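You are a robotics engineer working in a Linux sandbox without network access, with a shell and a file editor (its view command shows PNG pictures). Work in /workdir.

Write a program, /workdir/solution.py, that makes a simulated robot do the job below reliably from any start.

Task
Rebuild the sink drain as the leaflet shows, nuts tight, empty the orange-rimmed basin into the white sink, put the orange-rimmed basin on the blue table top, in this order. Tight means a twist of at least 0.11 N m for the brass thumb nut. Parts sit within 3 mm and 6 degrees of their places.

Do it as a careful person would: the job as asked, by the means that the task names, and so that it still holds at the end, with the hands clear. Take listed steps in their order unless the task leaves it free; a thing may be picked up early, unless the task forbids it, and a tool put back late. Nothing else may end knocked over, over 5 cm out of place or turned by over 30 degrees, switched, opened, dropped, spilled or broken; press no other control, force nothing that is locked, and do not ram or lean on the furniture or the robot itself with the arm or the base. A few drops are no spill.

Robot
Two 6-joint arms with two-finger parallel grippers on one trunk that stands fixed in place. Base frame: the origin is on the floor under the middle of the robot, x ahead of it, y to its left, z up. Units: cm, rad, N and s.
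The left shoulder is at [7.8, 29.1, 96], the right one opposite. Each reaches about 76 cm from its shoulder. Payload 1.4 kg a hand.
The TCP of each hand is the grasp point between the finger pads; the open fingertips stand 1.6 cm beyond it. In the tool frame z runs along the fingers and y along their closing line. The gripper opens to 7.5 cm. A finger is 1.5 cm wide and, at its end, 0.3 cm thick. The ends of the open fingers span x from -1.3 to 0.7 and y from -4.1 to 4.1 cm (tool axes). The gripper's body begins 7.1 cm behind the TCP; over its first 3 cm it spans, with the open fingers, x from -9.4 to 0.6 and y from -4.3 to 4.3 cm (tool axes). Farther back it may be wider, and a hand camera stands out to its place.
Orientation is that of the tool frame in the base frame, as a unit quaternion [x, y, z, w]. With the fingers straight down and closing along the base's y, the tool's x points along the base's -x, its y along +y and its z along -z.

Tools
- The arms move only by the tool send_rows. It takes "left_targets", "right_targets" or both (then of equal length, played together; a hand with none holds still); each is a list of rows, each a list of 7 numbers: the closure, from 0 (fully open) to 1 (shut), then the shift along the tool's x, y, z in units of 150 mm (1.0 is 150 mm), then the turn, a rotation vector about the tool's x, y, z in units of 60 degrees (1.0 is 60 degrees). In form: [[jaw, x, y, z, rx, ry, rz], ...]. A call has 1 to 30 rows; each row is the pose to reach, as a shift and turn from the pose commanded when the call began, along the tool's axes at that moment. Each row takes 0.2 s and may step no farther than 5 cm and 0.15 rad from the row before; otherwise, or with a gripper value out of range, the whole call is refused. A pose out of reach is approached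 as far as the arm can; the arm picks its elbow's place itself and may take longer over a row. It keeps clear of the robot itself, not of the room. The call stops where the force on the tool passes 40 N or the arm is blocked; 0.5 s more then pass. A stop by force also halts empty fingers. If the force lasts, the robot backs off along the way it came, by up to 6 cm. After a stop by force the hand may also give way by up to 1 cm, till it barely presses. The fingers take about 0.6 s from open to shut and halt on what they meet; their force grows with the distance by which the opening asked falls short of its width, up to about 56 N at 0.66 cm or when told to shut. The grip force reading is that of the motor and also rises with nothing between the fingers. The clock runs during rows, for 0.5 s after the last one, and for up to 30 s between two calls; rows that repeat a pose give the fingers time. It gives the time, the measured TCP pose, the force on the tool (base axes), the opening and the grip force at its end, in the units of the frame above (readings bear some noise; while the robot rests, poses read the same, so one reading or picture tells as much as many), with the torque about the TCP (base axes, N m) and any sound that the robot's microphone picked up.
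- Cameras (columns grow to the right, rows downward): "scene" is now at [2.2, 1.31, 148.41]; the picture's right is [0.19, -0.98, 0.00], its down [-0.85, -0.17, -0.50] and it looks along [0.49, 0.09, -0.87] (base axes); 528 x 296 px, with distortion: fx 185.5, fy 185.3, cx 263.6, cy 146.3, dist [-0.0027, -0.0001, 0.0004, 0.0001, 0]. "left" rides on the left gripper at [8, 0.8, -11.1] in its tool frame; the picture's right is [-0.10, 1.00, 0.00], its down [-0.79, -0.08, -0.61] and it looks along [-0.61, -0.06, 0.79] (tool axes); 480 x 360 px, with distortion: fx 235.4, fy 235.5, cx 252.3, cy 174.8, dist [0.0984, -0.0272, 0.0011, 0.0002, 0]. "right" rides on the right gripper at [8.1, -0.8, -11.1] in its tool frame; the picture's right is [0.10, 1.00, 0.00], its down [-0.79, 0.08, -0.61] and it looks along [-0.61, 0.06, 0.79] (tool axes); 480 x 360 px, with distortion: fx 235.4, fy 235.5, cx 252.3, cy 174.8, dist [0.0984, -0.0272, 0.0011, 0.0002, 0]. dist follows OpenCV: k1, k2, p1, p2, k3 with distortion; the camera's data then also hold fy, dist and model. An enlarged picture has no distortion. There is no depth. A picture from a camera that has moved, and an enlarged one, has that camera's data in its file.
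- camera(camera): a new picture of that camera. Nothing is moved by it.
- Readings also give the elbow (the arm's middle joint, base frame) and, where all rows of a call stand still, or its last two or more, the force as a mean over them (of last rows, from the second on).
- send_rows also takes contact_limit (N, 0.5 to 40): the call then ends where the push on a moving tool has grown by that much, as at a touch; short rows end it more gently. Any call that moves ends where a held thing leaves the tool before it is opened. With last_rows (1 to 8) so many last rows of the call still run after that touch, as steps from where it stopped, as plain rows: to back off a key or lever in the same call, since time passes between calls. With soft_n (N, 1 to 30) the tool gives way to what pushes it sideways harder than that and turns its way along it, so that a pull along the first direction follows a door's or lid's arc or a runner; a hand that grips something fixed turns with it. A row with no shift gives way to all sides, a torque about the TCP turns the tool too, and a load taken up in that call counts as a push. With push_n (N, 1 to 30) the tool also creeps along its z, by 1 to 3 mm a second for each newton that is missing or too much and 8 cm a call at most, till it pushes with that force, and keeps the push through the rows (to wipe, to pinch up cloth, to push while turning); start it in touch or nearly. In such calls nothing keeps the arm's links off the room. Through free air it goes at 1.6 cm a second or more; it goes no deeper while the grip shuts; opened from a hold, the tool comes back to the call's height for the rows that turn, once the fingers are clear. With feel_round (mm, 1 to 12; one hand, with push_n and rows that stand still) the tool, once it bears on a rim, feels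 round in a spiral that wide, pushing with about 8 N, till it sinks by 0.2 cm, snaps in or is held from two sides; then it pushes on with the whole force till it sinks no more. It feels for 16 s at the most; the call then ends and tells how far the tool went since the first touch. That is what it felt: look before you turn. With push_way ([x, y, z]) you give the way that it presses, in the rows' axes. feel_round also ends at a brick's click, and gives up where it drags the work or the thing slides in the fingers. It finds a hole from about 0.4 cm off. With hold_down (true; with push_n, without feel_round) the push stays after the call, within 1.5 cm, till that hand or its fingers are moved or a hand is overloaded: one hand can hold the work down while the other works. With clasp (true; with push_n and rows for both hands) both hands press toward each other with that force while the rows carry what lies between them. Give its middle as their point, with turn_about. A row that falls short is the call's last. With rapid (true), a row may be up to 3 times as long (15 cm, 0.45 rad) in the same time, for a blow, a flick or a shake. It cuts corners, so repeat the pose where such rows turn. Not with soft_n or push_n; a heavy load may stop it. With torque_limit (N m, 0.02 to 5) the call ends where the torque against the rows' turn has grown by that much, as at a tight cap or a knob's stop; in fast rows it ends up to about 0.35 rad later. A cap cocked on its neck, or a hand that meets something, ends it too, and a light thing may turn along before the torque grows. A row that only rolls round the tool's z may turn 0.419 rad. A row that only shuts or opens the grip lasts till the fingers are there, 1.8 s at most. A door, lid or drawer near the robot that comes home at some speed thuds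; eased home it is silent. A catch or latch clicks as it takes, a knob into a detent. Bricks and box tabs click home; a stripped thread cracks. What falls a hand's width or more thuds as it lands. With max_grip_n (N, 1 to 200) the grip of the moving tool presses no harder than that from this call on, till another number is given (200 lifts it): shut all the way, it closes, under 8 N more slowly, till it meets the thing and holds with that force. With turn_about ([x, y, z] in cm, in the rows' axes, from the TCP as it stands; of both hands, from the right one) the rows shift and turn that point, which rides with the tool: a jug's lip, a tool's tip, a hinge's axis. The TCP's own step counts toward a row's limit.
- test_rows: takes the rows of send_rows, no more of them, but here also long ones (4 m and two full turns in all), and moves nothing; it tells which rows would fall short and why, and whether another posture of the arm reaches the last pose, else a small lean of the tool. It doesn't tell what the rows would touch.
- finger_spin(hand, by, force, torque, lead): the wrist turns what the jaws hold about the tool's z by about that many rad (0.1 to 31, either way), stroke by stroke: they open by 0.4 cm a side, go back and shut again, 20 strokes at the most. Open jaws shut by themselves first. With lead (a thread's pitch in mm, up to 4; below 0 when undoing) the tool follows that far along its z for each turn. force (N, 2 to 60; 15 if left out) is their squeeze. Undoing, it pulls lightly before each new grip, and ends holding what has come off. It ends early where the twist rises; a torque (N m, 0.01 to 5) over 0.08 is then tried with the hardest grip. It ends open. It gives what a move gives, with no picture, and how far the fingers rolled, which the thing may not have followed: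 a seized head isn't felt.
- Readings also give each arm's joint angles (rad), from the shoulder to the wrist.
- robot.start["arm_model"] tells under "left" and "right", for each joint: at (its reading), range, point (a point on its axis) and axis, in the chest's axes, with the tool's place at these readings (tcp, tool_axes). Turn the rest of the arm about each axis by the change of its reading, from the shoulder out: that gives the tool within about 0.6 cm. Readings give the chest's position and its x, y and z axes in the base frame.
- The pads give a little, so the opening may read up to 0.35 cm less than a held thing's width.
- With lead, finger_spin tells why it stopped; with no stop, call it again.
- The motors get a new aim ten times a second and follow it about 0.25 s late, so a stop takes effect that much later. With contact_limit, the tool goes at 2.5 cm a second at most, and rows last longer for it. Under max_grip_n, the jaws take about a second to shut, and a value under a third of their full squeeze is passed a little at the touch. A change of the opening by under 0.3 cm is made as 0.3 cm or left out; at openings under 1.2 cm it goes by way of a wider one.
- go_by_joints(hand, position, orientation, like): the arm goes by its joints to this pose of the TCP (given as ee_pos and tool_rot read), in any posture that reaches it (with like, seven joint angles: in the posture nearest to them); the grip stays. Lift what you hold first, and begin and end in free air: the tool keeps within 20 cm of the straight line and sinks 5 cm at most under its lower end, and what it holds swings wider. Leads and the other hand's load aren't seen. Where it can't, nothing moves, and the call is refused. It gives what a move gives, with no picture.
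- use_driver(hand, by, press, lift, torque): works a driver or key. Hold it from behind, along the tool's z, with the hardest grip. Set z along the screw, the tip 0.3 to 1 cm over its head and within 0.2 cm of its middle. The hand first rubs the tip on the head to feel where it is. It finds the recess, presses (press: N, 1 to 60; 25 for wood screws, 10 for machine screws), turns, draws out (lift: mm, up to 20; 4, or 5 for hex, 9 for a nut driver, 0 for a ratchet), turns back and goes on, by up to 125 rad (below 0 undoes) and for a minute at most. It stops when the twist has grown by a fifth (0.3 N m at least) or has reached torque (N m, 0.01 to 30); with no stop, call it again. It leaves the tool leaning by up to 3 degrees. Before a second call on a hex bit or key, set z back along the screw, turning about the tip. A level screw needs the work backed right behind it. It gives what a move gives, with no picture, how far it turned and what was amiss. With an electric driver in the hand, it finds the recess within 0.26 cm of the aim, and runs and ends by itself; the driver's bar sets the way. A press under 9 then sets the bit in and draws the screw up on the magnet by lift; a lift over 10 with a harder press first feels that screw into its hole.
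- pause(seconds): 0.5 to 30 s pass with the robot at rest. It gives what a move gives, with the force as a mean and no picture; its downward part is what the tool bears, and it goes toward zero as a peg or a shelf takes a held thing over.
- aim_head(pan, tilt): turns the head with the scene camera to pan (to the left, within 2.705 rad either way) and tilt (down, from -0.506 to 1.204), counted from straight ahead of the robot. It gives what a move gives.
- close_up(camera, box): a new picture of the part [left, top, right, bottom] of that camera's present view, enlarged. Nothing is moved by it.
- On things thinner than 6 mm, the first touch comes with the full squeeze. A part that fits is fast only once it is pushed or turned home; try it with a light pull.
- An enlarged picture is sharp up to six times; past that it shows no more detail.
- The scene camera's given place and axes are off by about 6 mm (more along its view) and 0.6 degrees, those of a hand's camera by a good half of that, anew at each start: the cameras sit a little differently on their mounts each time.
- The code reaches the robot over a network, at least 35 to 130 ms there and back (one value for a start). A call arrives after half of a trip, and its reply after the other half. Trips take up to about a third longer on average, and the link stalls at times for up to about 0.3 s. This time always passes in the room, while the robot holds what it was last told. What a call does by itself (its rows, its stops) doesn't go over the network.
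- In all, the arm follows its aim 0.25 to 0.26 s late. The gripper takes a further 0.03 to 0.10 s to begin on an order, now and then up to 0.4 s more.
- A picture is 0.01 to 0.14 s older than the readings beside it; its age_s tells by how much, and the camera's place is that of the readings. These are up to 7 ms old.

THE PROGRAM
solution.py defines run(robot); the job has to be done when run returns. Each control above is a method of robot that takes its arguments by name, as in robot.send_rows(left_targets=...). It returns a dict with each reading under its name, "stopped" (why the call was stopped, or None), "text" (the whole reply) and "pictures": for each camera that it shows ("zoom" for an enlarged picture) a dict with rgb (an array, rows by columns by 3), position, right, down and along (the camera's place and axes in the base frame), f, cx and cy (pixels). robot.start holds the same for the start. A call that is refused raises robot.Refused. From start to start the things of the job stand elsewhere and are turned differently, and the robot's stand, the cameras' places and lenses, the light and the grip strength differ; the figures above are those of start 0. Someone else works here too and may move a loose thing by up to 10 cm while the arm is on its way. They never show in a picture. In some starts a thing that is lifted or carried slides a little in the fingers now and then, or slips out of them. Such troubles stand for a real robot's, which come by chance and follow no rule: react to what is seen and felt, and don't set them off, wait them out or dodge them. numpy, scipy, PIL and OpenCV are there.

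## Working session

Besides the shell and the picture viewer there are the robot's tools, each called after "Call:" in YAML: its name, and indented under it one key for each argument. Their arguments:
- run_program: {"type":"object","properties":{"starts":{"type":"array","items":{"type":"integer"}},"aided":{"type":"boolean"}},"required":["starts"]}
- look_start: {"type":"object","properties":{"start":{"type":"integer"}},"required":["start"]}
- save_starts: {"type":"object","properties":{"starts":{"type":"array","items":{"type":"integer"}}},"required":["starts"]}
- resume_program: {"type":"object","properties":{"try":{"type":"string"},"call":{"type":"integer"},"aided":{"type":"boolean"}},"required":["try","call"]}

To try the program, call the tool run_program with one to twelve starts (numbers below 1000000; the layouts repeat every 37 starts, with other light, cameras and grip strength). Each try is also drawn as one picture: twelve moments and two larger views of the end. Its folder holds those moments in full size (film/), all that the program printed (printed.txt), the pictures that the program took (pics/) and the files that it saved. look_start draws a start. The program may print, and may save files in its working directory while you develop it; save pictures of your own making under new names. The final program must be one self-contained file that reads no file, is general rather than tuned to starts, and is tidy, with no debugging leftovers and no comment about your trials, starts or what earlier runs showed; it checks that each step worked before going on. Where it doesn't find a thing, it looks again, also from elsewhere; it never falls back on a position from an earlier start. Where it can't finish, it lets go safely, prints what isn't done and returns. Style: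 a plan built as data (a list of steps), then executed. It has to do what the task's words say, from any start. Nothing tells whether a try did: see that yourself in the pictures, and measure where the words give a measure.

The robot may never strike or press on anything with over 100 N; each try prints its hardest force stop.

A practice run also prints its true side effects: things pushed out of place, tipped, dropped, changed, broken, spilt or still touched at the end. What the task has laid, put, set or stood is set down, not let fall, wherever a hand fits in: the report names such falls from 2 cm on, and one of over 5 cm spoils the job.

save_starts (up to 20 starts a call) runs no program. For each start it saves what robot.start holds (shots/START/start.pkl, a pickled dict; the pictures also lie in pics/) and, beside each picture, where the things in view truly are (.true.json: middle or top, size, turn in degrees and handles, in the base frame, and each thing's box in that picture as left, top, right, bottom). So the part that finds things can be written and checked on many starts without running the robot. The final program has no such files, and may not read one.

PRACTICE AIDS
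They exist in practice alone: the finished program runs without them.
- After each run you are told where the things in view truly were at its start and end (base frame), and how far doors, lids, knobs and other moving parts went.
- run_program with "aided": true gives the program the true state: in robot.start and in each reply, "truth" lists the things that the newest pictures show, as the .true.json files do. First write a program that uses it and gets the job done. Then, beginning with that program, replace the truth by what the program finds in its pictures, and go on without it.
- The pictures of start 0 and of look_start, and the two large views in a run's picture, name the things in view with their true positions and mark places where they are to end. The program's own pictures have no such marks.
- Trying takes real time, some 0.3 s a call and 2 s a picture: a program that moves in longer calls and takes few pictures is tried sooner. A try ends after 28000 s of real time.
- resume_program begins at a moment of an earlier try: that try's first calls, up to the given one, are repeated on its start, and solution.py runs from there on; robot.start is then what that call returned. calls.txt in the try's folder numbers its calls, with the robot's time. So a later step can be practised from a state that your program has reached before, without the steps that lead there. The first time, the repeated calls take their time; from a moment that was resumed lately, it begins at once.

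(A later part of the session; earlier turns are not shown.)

```bash
cd /workdir; ls dev dev/src; wc -l dev/src/*.py
```

```text
dev:
a1.py
a2.py
a3.py
a4.py
a5.py
a6.py
a7.py
ana.py
b1.py
b2.py
b3.py
b4.py
b5.py
b6.py
b7.py
b8.py
b9.py
build.sh
c1.py
cm.py
d1.py
d2.py
d3.py
d4.py
d5.py
d6.py
dbg.py
e1.py
e10.py
e11.py
e2.py
e3.py
e4.py
e5.py
e6.py
e7.py
e8.py
e9.py
f1.py
f2.pkl
f2.py
f3.pkl
f3.py
f4.py
fr.py
g1.py
g2.py
kin.py
lib0.py
lib1.py
mk.sh
mont.py
off.py
prog.py
pud.py
res.py
rz.py
s1.py
s2.py
s3.py
src
src_old1
src_old2
src_old3
t1.py
t10.py
t11.py
t12.py
t13.py
t2.py
t3.py
t4.py
t5.py
t6.py
t7.py
t8.py
t9.py
th.py
vis0.py
vis1.py
wrap.py

dev/src:
a_base.py
b_vision.py
c_hand.py
d_site.py
e_parts.py
f_basin.py
g_plan.py
  337 dev/src/a_base.py
  399 dev/src/b_vision.py
  240 dev/src/c_hand.py
  241 dev/src/d_site.py
  434 dev/src/e_parts.py
  262 dev/src/f_basin.py
   52 dev/src/g_plan.py
 1965 total
```

```bash
cd /workdir/dev; cat src/e_parts.py
```

```text
# ------------------------------------------------------------------ choosing grips

LEANS = np.r_[-0.35, -0.25, -0.15, np.arange(-0.05, 0.71, 0.05)]
TURNS = np.arange(-1.6, 1.61, 0.2)      # of the hand's heading, from the line of the arm
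NEVER = 1000.0


def strain(site, hand, kind, pose, foot):
    """How awkward it is to have the hand at this pose on a part; NEVER if it cannot be there."""
    room = hand.room(pose)
    if room > 0.02:
        room = min(room, hand.room(pose.shifted(UP * (PARTS[kind].height + 2.5))))
    if room <= 0.02:
        return NEVER
    clear = site.clearance(pose, max(PARTS[kind].free_gap, PARTS[kind].grip_gap), but=foot)
    if clear < -0.1:
        return NEVER
    sight = foot + np.linspace(0.15, 0.8, 8)[:, None] * (pose(hand.mount.p) - foot)
    turned = wrap(heading_of(pose) - hand.bearing(foot))
    return float(1.5 * ramp(room, 0.25, 0.02) ** 2 + 2.0 * ramp(clear, 2.0, -0.1) ** 2 + 0.15 * turned ** 2
                 + 0.6 * ramp(site.off_parts(sight, but=foot), 1.5, -0.5))


def holding(held, foot, heading):
    """The hand's pose that has a held part upright at a place."""
    R = swing(FINGERS_DOWN @ held.axis, UP) @ FINGERS_DOWN
    R = rot_z(heading - heading_of(Pose(R=R))) @ R
    return Pose(foot - R @ held.p, R)


def headings_at(hand, kind, held, foot, keyed):
    """The headings that a part may be set down with; the grate's holes must meet the studs."""
    if not (keyed and kind == "grate"):
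        return hand.bearing(foot) + TURNS
    turned = wrap(np.pi / 2 - (holding(held, foot, 0.0) @ held).yaw - hand.bearing(foot), np.pi)
    return hand.bearing(foot) + np.array([turned, turned - np.copysign(np.pi, turned)])


def way_in(site, hand, kind, held, target):
    """The best way to put a part in as it is held: its strain, the heading, and the height to let go at."""
    part, best = PARTS[kind], (NEVER, 0.0, 0.0)
    gap = part.grip_gap - 0.45 if part.hollow else 2.4
    level = holding(held, target, hand.bearing(target))
    drop = next((d for d in np.arange(0.1, part.drop + 0.01, 0.1)
                 if site.bore_clearance(level.shifted(UP * (part.seat + d)), gap)[0] > -0.05), None)
    if drop is None:
        return best
    drop = max(drop, 3.0) if kind == "ball" else drop
    for heading in headings_at(hand, kind, held, target, True):
        pose = holding(held, target + UP * (part.seat + drop), heading)
        cost = strain(site, hand, kind, pose, target) + 0.3 * drop
        if cost < best[0] and hand.room(pose.shifted(UP * (3.5 - part.seat - drop))) > 0.02:
            cost += 0.0 if kind == "nut" else 1.5 * ramp(site.bore_clearance(pose, gap)[1], 0.6, -0.2)
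            best = min(best, (cost, heading, part.seat + drop))
    return best


def ball_holds(held):
    """A ball is the same at any lean of the fingers."""
    centre = held(BALL_RADIUS * UP)
    return [Pose(centre, hand_axes(0.0, lean).T) @ Pose(-BALL_RADIUS * UP) for lean in LEANS[4:]]


def best_grip(site, hand, kind, place, target=None):
    """The best grip on a part, with which it can be put in if a target is given: its strain, heading and lean."""
    best = (NEVER, 0.0, 0.0)
    for lean in sorted(LEANS, key=lambda lean: abs(lean - 0.35)):
        awkward, onward = 4.0 * (lean - 0.35) ** 2, None
        for heading in hand.bearing(place.p) + TURNS:
            pose = place.with_yaw(0.0) @ grip_pose(kind, heading, lean)
            cost = awkward + strain(site, hand, kind, pose, place.p)
            if cost < best[0] and target is not None and kind != "ball":
                if onward is None or kind == "grate":
                    onward = way_in(site, hand, kind, pose.inverse() @ place, target)[0]
                cost += onward
            best = min(best, (cost, heading, lean))
    return best


def best_hand(site, kind, place, target=None):
    """The hand that grips a part best, and that grip; None if neither can."""
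    grips = [(best_grip(site, hand, kind, place, target), hand) for hand in site.hands.values()]
    grip, hand = min(grips, key=lambda choice: choice[0][0])
    return (hand, grip) if grip[0] < NEVER else None


# ------------------------------------------------------------------ taking a part

def sight_part(hand, kind, place, spread):
    """The pose of a part that stands near a place, from the hand's camera; None if it is not there."""
    part = PARTS[kind]
    view = hand.look(drum(place.p, part.radius + 0.5 + 3 * spread, part.height))
    guess = place
    if spread > 0.5:
        places = grid(place.p[:2] - 10, place.p[:2] + 10, place.p[2], 0.2)
        foot, score = best_patch(places, patch_scores(view, kind, places) * (level_distance(places, place.p) < 3.5))
        guess = Pose(foot, place.R) if score > 0.4 else place
    found = next((one for one in (fit(view, kind, guess, min(spread, 0.5), tilt) for tilt in (0.03, 0.2)) if one.good()), None)
    if found is None:
        return None
    if kind != "grate":
        return found.pose
    holes = find_holes(view, found.pose)
    return None if holes is None else found.pose.with_yaw(holes)


def sight_held(hand, view):
    """Bring up to date how the part sits in the hand.  True if the picture shows it."""
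    still, slid = (fit(view, hand.load, view.tool @ hand.held, spread, 1e-3 if hand.load == "ball" else tilt)
                   for spread, tilt in ((0.08, 0.012), (0.5, 0.15)))
    found = slid if slid.support > still.support + 0.15 else still
    if found.good(0.4):
        holes = find_holes(view, found.pose, found.pose.yaw) if hand.load == "grate" else None
        hand.held = view.tool.inverse() @ (found.pose if holes is None else found.pose.with_yaw(holes))
    return found.good(0.4)


def across(hand, point):
    """The direction in which the arm's first joint moves a point."""
    return rot_z(hand.bearing(point))[:, 1]


def come_over(site, kind, index, target):
    """Choose a hand and a grip, and bring that hand over a loose part.  Gives them and the part's pose."""
    part, place = PARTS[kind], Pose(site.loose[index][1])
    for _ in range(3):
        choice = best_hand(site, kind, place, target) or best_hand(site, kind, place)
        if choice is None:
            raise Trouble("no hand can grip the %s" % kind)
        hand, (_, heading, lean) = choice
        hand.ask_gap(part.free_gap)
        pose = place.with_yaw(0.0) @ grip_pose(kind, heading, lean)
        site.travel(hand, site.raised(hand, pose.shifted(across(hand, place.p)), place.p[2] + part.height + 3.2))
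        seen = sight_part(hand, kind, place, 1.0)
        if seen is None:
            raise Trouble("the %s is not where it was seen" % kind)
        site.loose[index] = (kind, seen.p)
        pose = seen.with_yaw(0.0) @ grip_pose(kind, heading, lean)
        cost = strain(site, hand, kind, pose, seen.p)
        if kind == "grate" and abs(wrap(seen.yaw - place.yaw, np.pi)) > 0.1 or cost >= NEVER:
            place = Pose(seen.p, rot_z(seen.yaw))
            continue
        return hand, heading, lean, seen
    raise Trouble("no grip on the %s was found" % kind)


def take(site, kind, index, target):
    """Grip a loose part and lift it.  Gives the hand that has it."""
    part = PARTS[kind]
    hand, heading, lean, place = come_over(site, kind, index, target)

    def grip():
        level = Pose(place.p) if place.tilt < 0.08 else place.with_yaw(0.0)
        return level @ grip_pose(kind, heading, lean)

    top = part.height - part.ends
    for height, slant in ((2.2, 0.6), (1.4, 0.35), (0.8, 0.15), (0.3, 0.0)):
        hand.creep(grip().shifted(UP * (top + height) + slant * across(hand, place.p)))
        if height == 0.8:
            place = sight_part(hand, kind, place, 0.3)
            if place is None:
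                raise Trouble("the %s is not where it was seen" % kind)
    for height in np.linspace(top + 0.3, 0.0, int(top / 0.8) + 2)[1:]:
        miss = hand.creep(grip().shifted(UP * height), gain=(0.5, 0.5, 0.3))
    if miss[2] < -0.4:
        raise Trouble("the fingers did not get down to the %s" % kind)
    hand.load, hand.held = kind, hand.pose().inverse() @ place
    hand.held.p[1] = -0.5 * part.height * hand.held.axis[1]
    hand.set_gap(part.grip_gap, max_grip_n=200)
    if not hand.holds():
        raise Trouble("the fingers missed the %s" % kind)
    del site.loose[index]
    hand.move(hand.goal.shifted(UP * 1.5), 4.0, rest=1)
    if not hand.holds():
        raise Trouble("the %s slipped out of the fingers" % kind)
    sight_held(hand, hand.look(drum(place.p + 1.5 * UP, part.radius + 1.2, part.height)))
    return hand


def let_go(site, hand, height):
    """Free the part and draw the fingers up to a height."""
    kind, hand.load = hand.load, None
    if kind == "ball":
        for gap in (1.95, 2.35):
            hand.set_gap(gap)
    if kind is not None:
        hand.set_gap(1.2 if kind == "ball" and hand.goal(TIP)[2] < FLOOR_Z else PARTS[kind].free_gap)
    site.rise(hand, height)


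def set_aside(site, hand, target=None):
    """Stand the held part on the sink's floor, where it can be gripped anew for putting it in."""
    kind, part = hand.load, PARTS[hand.load]
    choices = []
    for angle in np.radians([180, 150, 210, 120, 240, 90, 270, 65]):
        foot = site.drain + (FLANGE_RADIUS + 1.6 + part.radius) * rot_z(angle)[:, 0]
        body = drum(foot, part.radius, part.height)
        if min(site.off_furniture(body), site.off_parts(body) - 1.5) > 1.0:
            cost, heading = min((strain(site, hand, kind, holding(hand.held, foot, h), foot), h)
                                for h in headings_at(hand, kind, hand.held, foot, False))
            if cost < NEVER:
                yaw = (holding(hand.held, foot, heading) @ hand.held).yaw
                onward = best_hand(site, kind, Pose(foot, rot_z(yaw)), target) if target is not None else None
                choices.append((cost + (20.0 if onward is None else onward[1][0]), heading, foot))
    if not choices:
        raise Trouble("there is no place to set the %s down" % kind)
    _, heading, foot = min(choices, key=lambda choice: choice[0])
    site.travel(hand, holding(hand.held, foot + 2.2 * UP + 0.6 * across(hand, foot), heading))
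    sight_held(hand, hand.look(drum(foot + 2.2 * UP, part.radius + 1.8, part.height)))
    for height, slant, gain in ((1.4, 0.3, 0.5), (0.7, 0.1, 0.5), (0.25, 0.0, 0.3), (-0.15, 0.0, 0.0)):
        hand.creep(holding(hand.held, foot + height * UP + slant * across(hand, foot), heading), hand.held.p, gain)
    let_go(site, hand, FLOOR_Z + part.height + 3.0)
    site.loose.append((kind, foot))


# ------------------------------------------------------------------ putting a part in

def sight_drain(site, hand, view, drain):
    """Where the drain is for this picture, the arm's small errors being different in each posture."""
    solids = [] if hand.load is None else [
        drum_solid(view.tool @ hand.held, PARTS[hand.load].radius + 0.1, PARTS[hand.load].height * (hand.load != "grate") + 0.4)]
    found = fit(view, "flange", Pose(drain), 0.3, 0.01, lambda points: ~hidden_by(solids, view.camera.p, points))
    return found.pose.p if found.good(0.5, 0.3) and norm(found.pose.p - site.drain) < 1.2 else drain


def feel_in(hand, pose_at, height):
    """Circle with a light push, wider and wider, till the part sinks below the height it is caught at."""
    for radius in (0.25, 0.4, 0.55, 0.7):
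        hand.follow([pose_at(height - 0.45).shifted(radius * out) for out in circle(1.0, n=10)[list(range(10)) + [0]]], 3.0)
        if not hand.holds():
            break
        if hand.pose()(hand.held.p)[2] < pose_at(height)(hand.held.p)[2] - 0.3:
            return True
    return False


def lower_in(site, hand, offset, heading, last):
    """Bring the held part over its place and down to a height."""
    kind, part, drain = hand.load, PARTS[hand.load], site.drain

    def pose_at(height, slant=0.0):
        turned = min(headings_at(hand, kind, hand.held, drain, True), key=lambda h: abs(h - heading))
        foot = drain + offset + height * UP + slant * across(hand, drain)
        return holding(hand.held, foot, turned if kind == "grate" else heading)

    start, seen = max(part.entry, STUD_TOP - 0.6), False
    site.travel(hand, pose_at(start + 3.0, 1.0))
    for height, slant in ((2.3, 0.75), (1.7, 0.55), (1.2, 0.35), (0.8, 0.18), (0.45, 0.0)):
        hand.creep(pose_at(start + height, slant), hand.held.p)
        if height in (1.7, 0.8):
            view = hand.look(np.vstack([drum(drain, 6.0, 0.0), drum(drain + offset + UP * (start + height), part.radius, part.height)]))
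            seen |= sight_held(hand, view)
            drain = sight_drain(site, hand, view, drain)
    if not seen:
        raise Trouble("the %s is not seen in the fingers" % kind)
    height, felt = start + 0.45, 0
    while height > last + 0.01:
        height = max(last, height - (0.5 if height > part.entry + 0.1 else 1.0))
        miss = hand.creep(pose_at(height), hand.held.p, (0.5, 0.5, 0.0))
        if not hand.holds():
            raise Trouble("the %s slipped out of the fingers" % kind)
        if miss[2] < -0.45:
            felt, caught = felt + 1, height - miss[2]
            if caught < last + 0.6 and kind != "nut":
                break
            if felt > 2 or not feel_in(hand, pose_at, caught):
                site.rise(hand, hand.goal(TIP)[2] + start + 2.0 - height)
                raise Trouble("the %s does not go in" % kind)
            height = caught - 0.3
    if kind == "ball":
        for gain in (0.6, 0.6, 0.0):
            hand.creep(pose_at(height), hand.held.p, (gain, gain, 0.0))


def in_sight(drain, steps, eye, points):
    """Which points the drain's steps do not hide."""
    seen = np.ones(len(points), bool)
    for radius, z in steps:
        share = (drain[2] + z - points[:, 2:]) / (eye[2] - points[:, 2:])
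        seen &= (share[:, 0] <= 0) | (level_distance(points + share * (eye - points), drain) < radius - 0.05)
    return seen


def sight_in_drain(site, hand, kind, offset):
    """A part's pose from its seat, if the hand's camera shows it in or on the drain; else None."""
    part = PARTS[kind]
    view = hand.look(drum(site.drain, 7.0, 1.5))
    drain = sight_drain(site, hand, view, site.drain)
    seat, steps = drain + offset + part.seat * UP, BORE + [CUP_MOUTH] * (kind == "ball")

    def fitted(foot, spread, tilt):
        return fit(view, kind, Pose(foot), spread, tilt, lambda points: in_sight(drain, steps, view.camera.p, points))

    found = fitted(seat, (0.4, 0.4, 0.03), 1e-3) if kind == "ball" else fitted(seat, 0.2, 0.04)
    if not found.good(0.5, 0.15):
        places = grid(drain[:2] - 13, drain[:2] + 13, FLOOR_Z, 0.2)
        allowed = (level_distance(places, drain) < 7.5) & (level_distance(places, drain - offset) > 2.0)
        guesses = [seat + height * UP for height in np.linspace(0.6, part.entry - part.seat + 0.3, 3)]
        guesses.append(best_patch(places, patch_scores(view, kind, places) * allowed)[0])
        found = max((fitted(foot, 0.6, 0.25) for foot in guesses), key=lambda one: one.support * (one.seen > 0.3))
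        if not found.good():
            return None
    return found.pose.shifted(-seat)


def is_seated(kind, off):
    """Whether a pose from a part's seat is as near as a picture can tell."""
    return (off is not None and off.tilt < 0.09 and abs(off.p[2] - 0.2) < 0.45
            and level_distance(off.p, 0.0) < (0.9 if kind == "ball" else 0.5))


def look_into_drain(site, hand, kind, offset):
    """A part's pose from its seat, seen from above and, if need be, from another side; None if it is not there."""
    off = None
    for way in ((0.0, 1.4, 24.0), (0.5, 1.15, 24.0)):
        if not is_seated(kind, off) and site.go_to_see(hand, site.drain + offset + PARTS[kind].seat * UP, *way):
            off = sight_in_drain(site, hand, kind, offset) or off
    return off


def fetch(site, kind, target):
    """Take the loose part of a kind that is nearest to the drain.  Gives the hand that has it."""
    if not any(other == kind for other, _ in site.loose):
        site.search(kind)
    choices = [(level_distance(foot, site.drain), k) for k, (other, foot) in enumerate(site.loose) if other == kind]
    if not choices:
        raise Trouble("the %s was not found" % kind)
    return take(site, kind, min(choices)[1], target)


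def seat_held(site, hand, offset, regrip):
    """Put the held part in and check how it sits, or set it aside for another grip."""
    kind, target = hand.load, site.drain + offset
    holds = ball_holds(hand.held) if kind == "ball" else [hand.held]
    (cost, heading, last), held = min(((way_in(site, hand, kind, h, target), h) for h in holds), key=lambda way: way[0])
    if cost >= NEVER or regrip:
        set_aside(site, hand, target)
        raise Trouble("the %s needs another grip" % kind)
    hand.held = held
    lower_in(site, hand, offset, heading, last)
    let_go(site, hand, FLOOR_Z + 6.0)
    if not is_seated(kind, (look_into_drain if kind == "ball" else sight_in_drain)(site, hand, kind, offset)):
        raise Trouble("the %s is not seated" % kind)


def put_in(site, kind, stud=None):
    """Fetch a part and seat it in the drain, a nut on one of the studs."""
    offset = np.zeros(3) if stud is None else STUDS[stud]
    hand, tries, failures = site.hands["left"], 0, []
    while len(failures) < 7:
        try:
            if not hand.holds():
                site.survey()
                off = look_into_drain(site, hand, kind, offset) if failures and site.misses(kind) else None
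                if is_seated(kind, off):
                    return site.fitted.append(kind)
                if off is not None:
                    site.loose.append((kind, site.drain + offset + PARTS[kind].seat * UP + off.p))
                hand, tries = fetch(site, kind, site.drain + offset), 0
            tries += 1
            seat_held(site, hand, offset, tries > 2)
            return site.fitted.append(kind)
        except Trouble as trouble:
            failures.append(trouble)
            for one in site.hands.values():
                if one.holds():
                    hand = one
                else:
                    let_go(site, one, one.goal(TIP)[2] + 2.0 * (one.goal(TIP)[2] < 82))
    raise failures[-1]


# ------------------------------------------------------------------ tightening a nut

PITCH = 0.08
NUT_GRIP = 26.0         # N; the fingers then slip on the nut long before its thread can strip
NUT_TORQUE = 0.2        # N m


def on_nut(foot, heading, lean):
    return grip_pose("nut", heading, lean).shifted(foot)


def best_stroke(site, foot):
    """The hand, lean and headings of the widest clockwise stroke about a stud."""
    best = (0.0,)
    for hand in site.hands.values():
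        for lean in (0.3, 0.22, 0.38, 0.14, 0.46):
            run = []
            for heading in hand.bearing(foot) + np.arange(1.4, -1.41, -0.1):
                pose = on_nut(foot, heading, lean)
                free = hand.room(pose) > 0.08 and site.clearance(pose, 3.2) > 1.2
                run = run + [heading] if free else []
                merit = 0.1 * len(run) - 2 * abs(lean - 0.3) + 0.3 * (hand.name == "left")
                if len(run) > 5 and merit > best[0]:
                    best = (merit, hand, lean, run)
    if len(best) == 1:
        raise Trouble("no hand can turn the nut")
    return best[1:]


def tighten(site, stud):
    """Run a nut down its stud, stroke by stroke, till it twice resists the given torque."""
    part, drain = PARTS["nut"], site.drain
    hand, lean, headings = best_stroke(site, drain + STUDS[stud] - 0.3 * UP)
    middle, turned, stops = len(headings) // 2, 0.0, 0

    def pose_at(heading, height=0.0, slant=0.0):
        sunk = min(0.5, PITCH * turned / (2 * np.pi))
        return on_nut(drain + STUDS[stud] + UP * (part.seat - sunk + height) + slant * across(hand, drain), heading, lean)

    hand.ask_gap(part.free_gap)
    site.travel(hand, pose_at(headings[middle], 3.4, 0.8))
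    for height, slant in ((2.5, 0.5), (1.8, 0.25), (1.2, 0.1), (0.6, 0.0), (0.0, 0.0)):
        hand.creep(pose_at(headings[middle], height, slant))
        if height == 1.8:
            drain = sight_drain(site, hand, hand.look(drum(drain, 6.0, 1.5)), drain)
    while stops < 2:
        if turned > 2 * np.pi * 12:
            raise Trouble("the nut does not get tight")
        hand.ask_gap(part.free_gap)
        back = [h for h in headings if h > heading_of(hand.goal)][::-1]
        hand.follow([hand.goal] + [pose_at(h) for h in back or headings[:1]], 12.0)
        hand.creep(pose_at(headings[0]))
        hand.ask_gap(0.0)
        whole = hand.follow([pose_at(h) for h in headings], 12.0, max_grip_n=NUT_GRIP, torque_limit=NUT_TORQUE)
        if not 1.3 < hand.gap < 2.0:
            raise Trouble("the nut is not between the fingers")
        turned += headings[0] - heading_of(hand.pose())
        stops = 0 if whole else stops + 1
    hand.set_gap(part.free_gap, max_grip_n=200)
    site.rise(hand, FLOOR_Z + 6.0)
```

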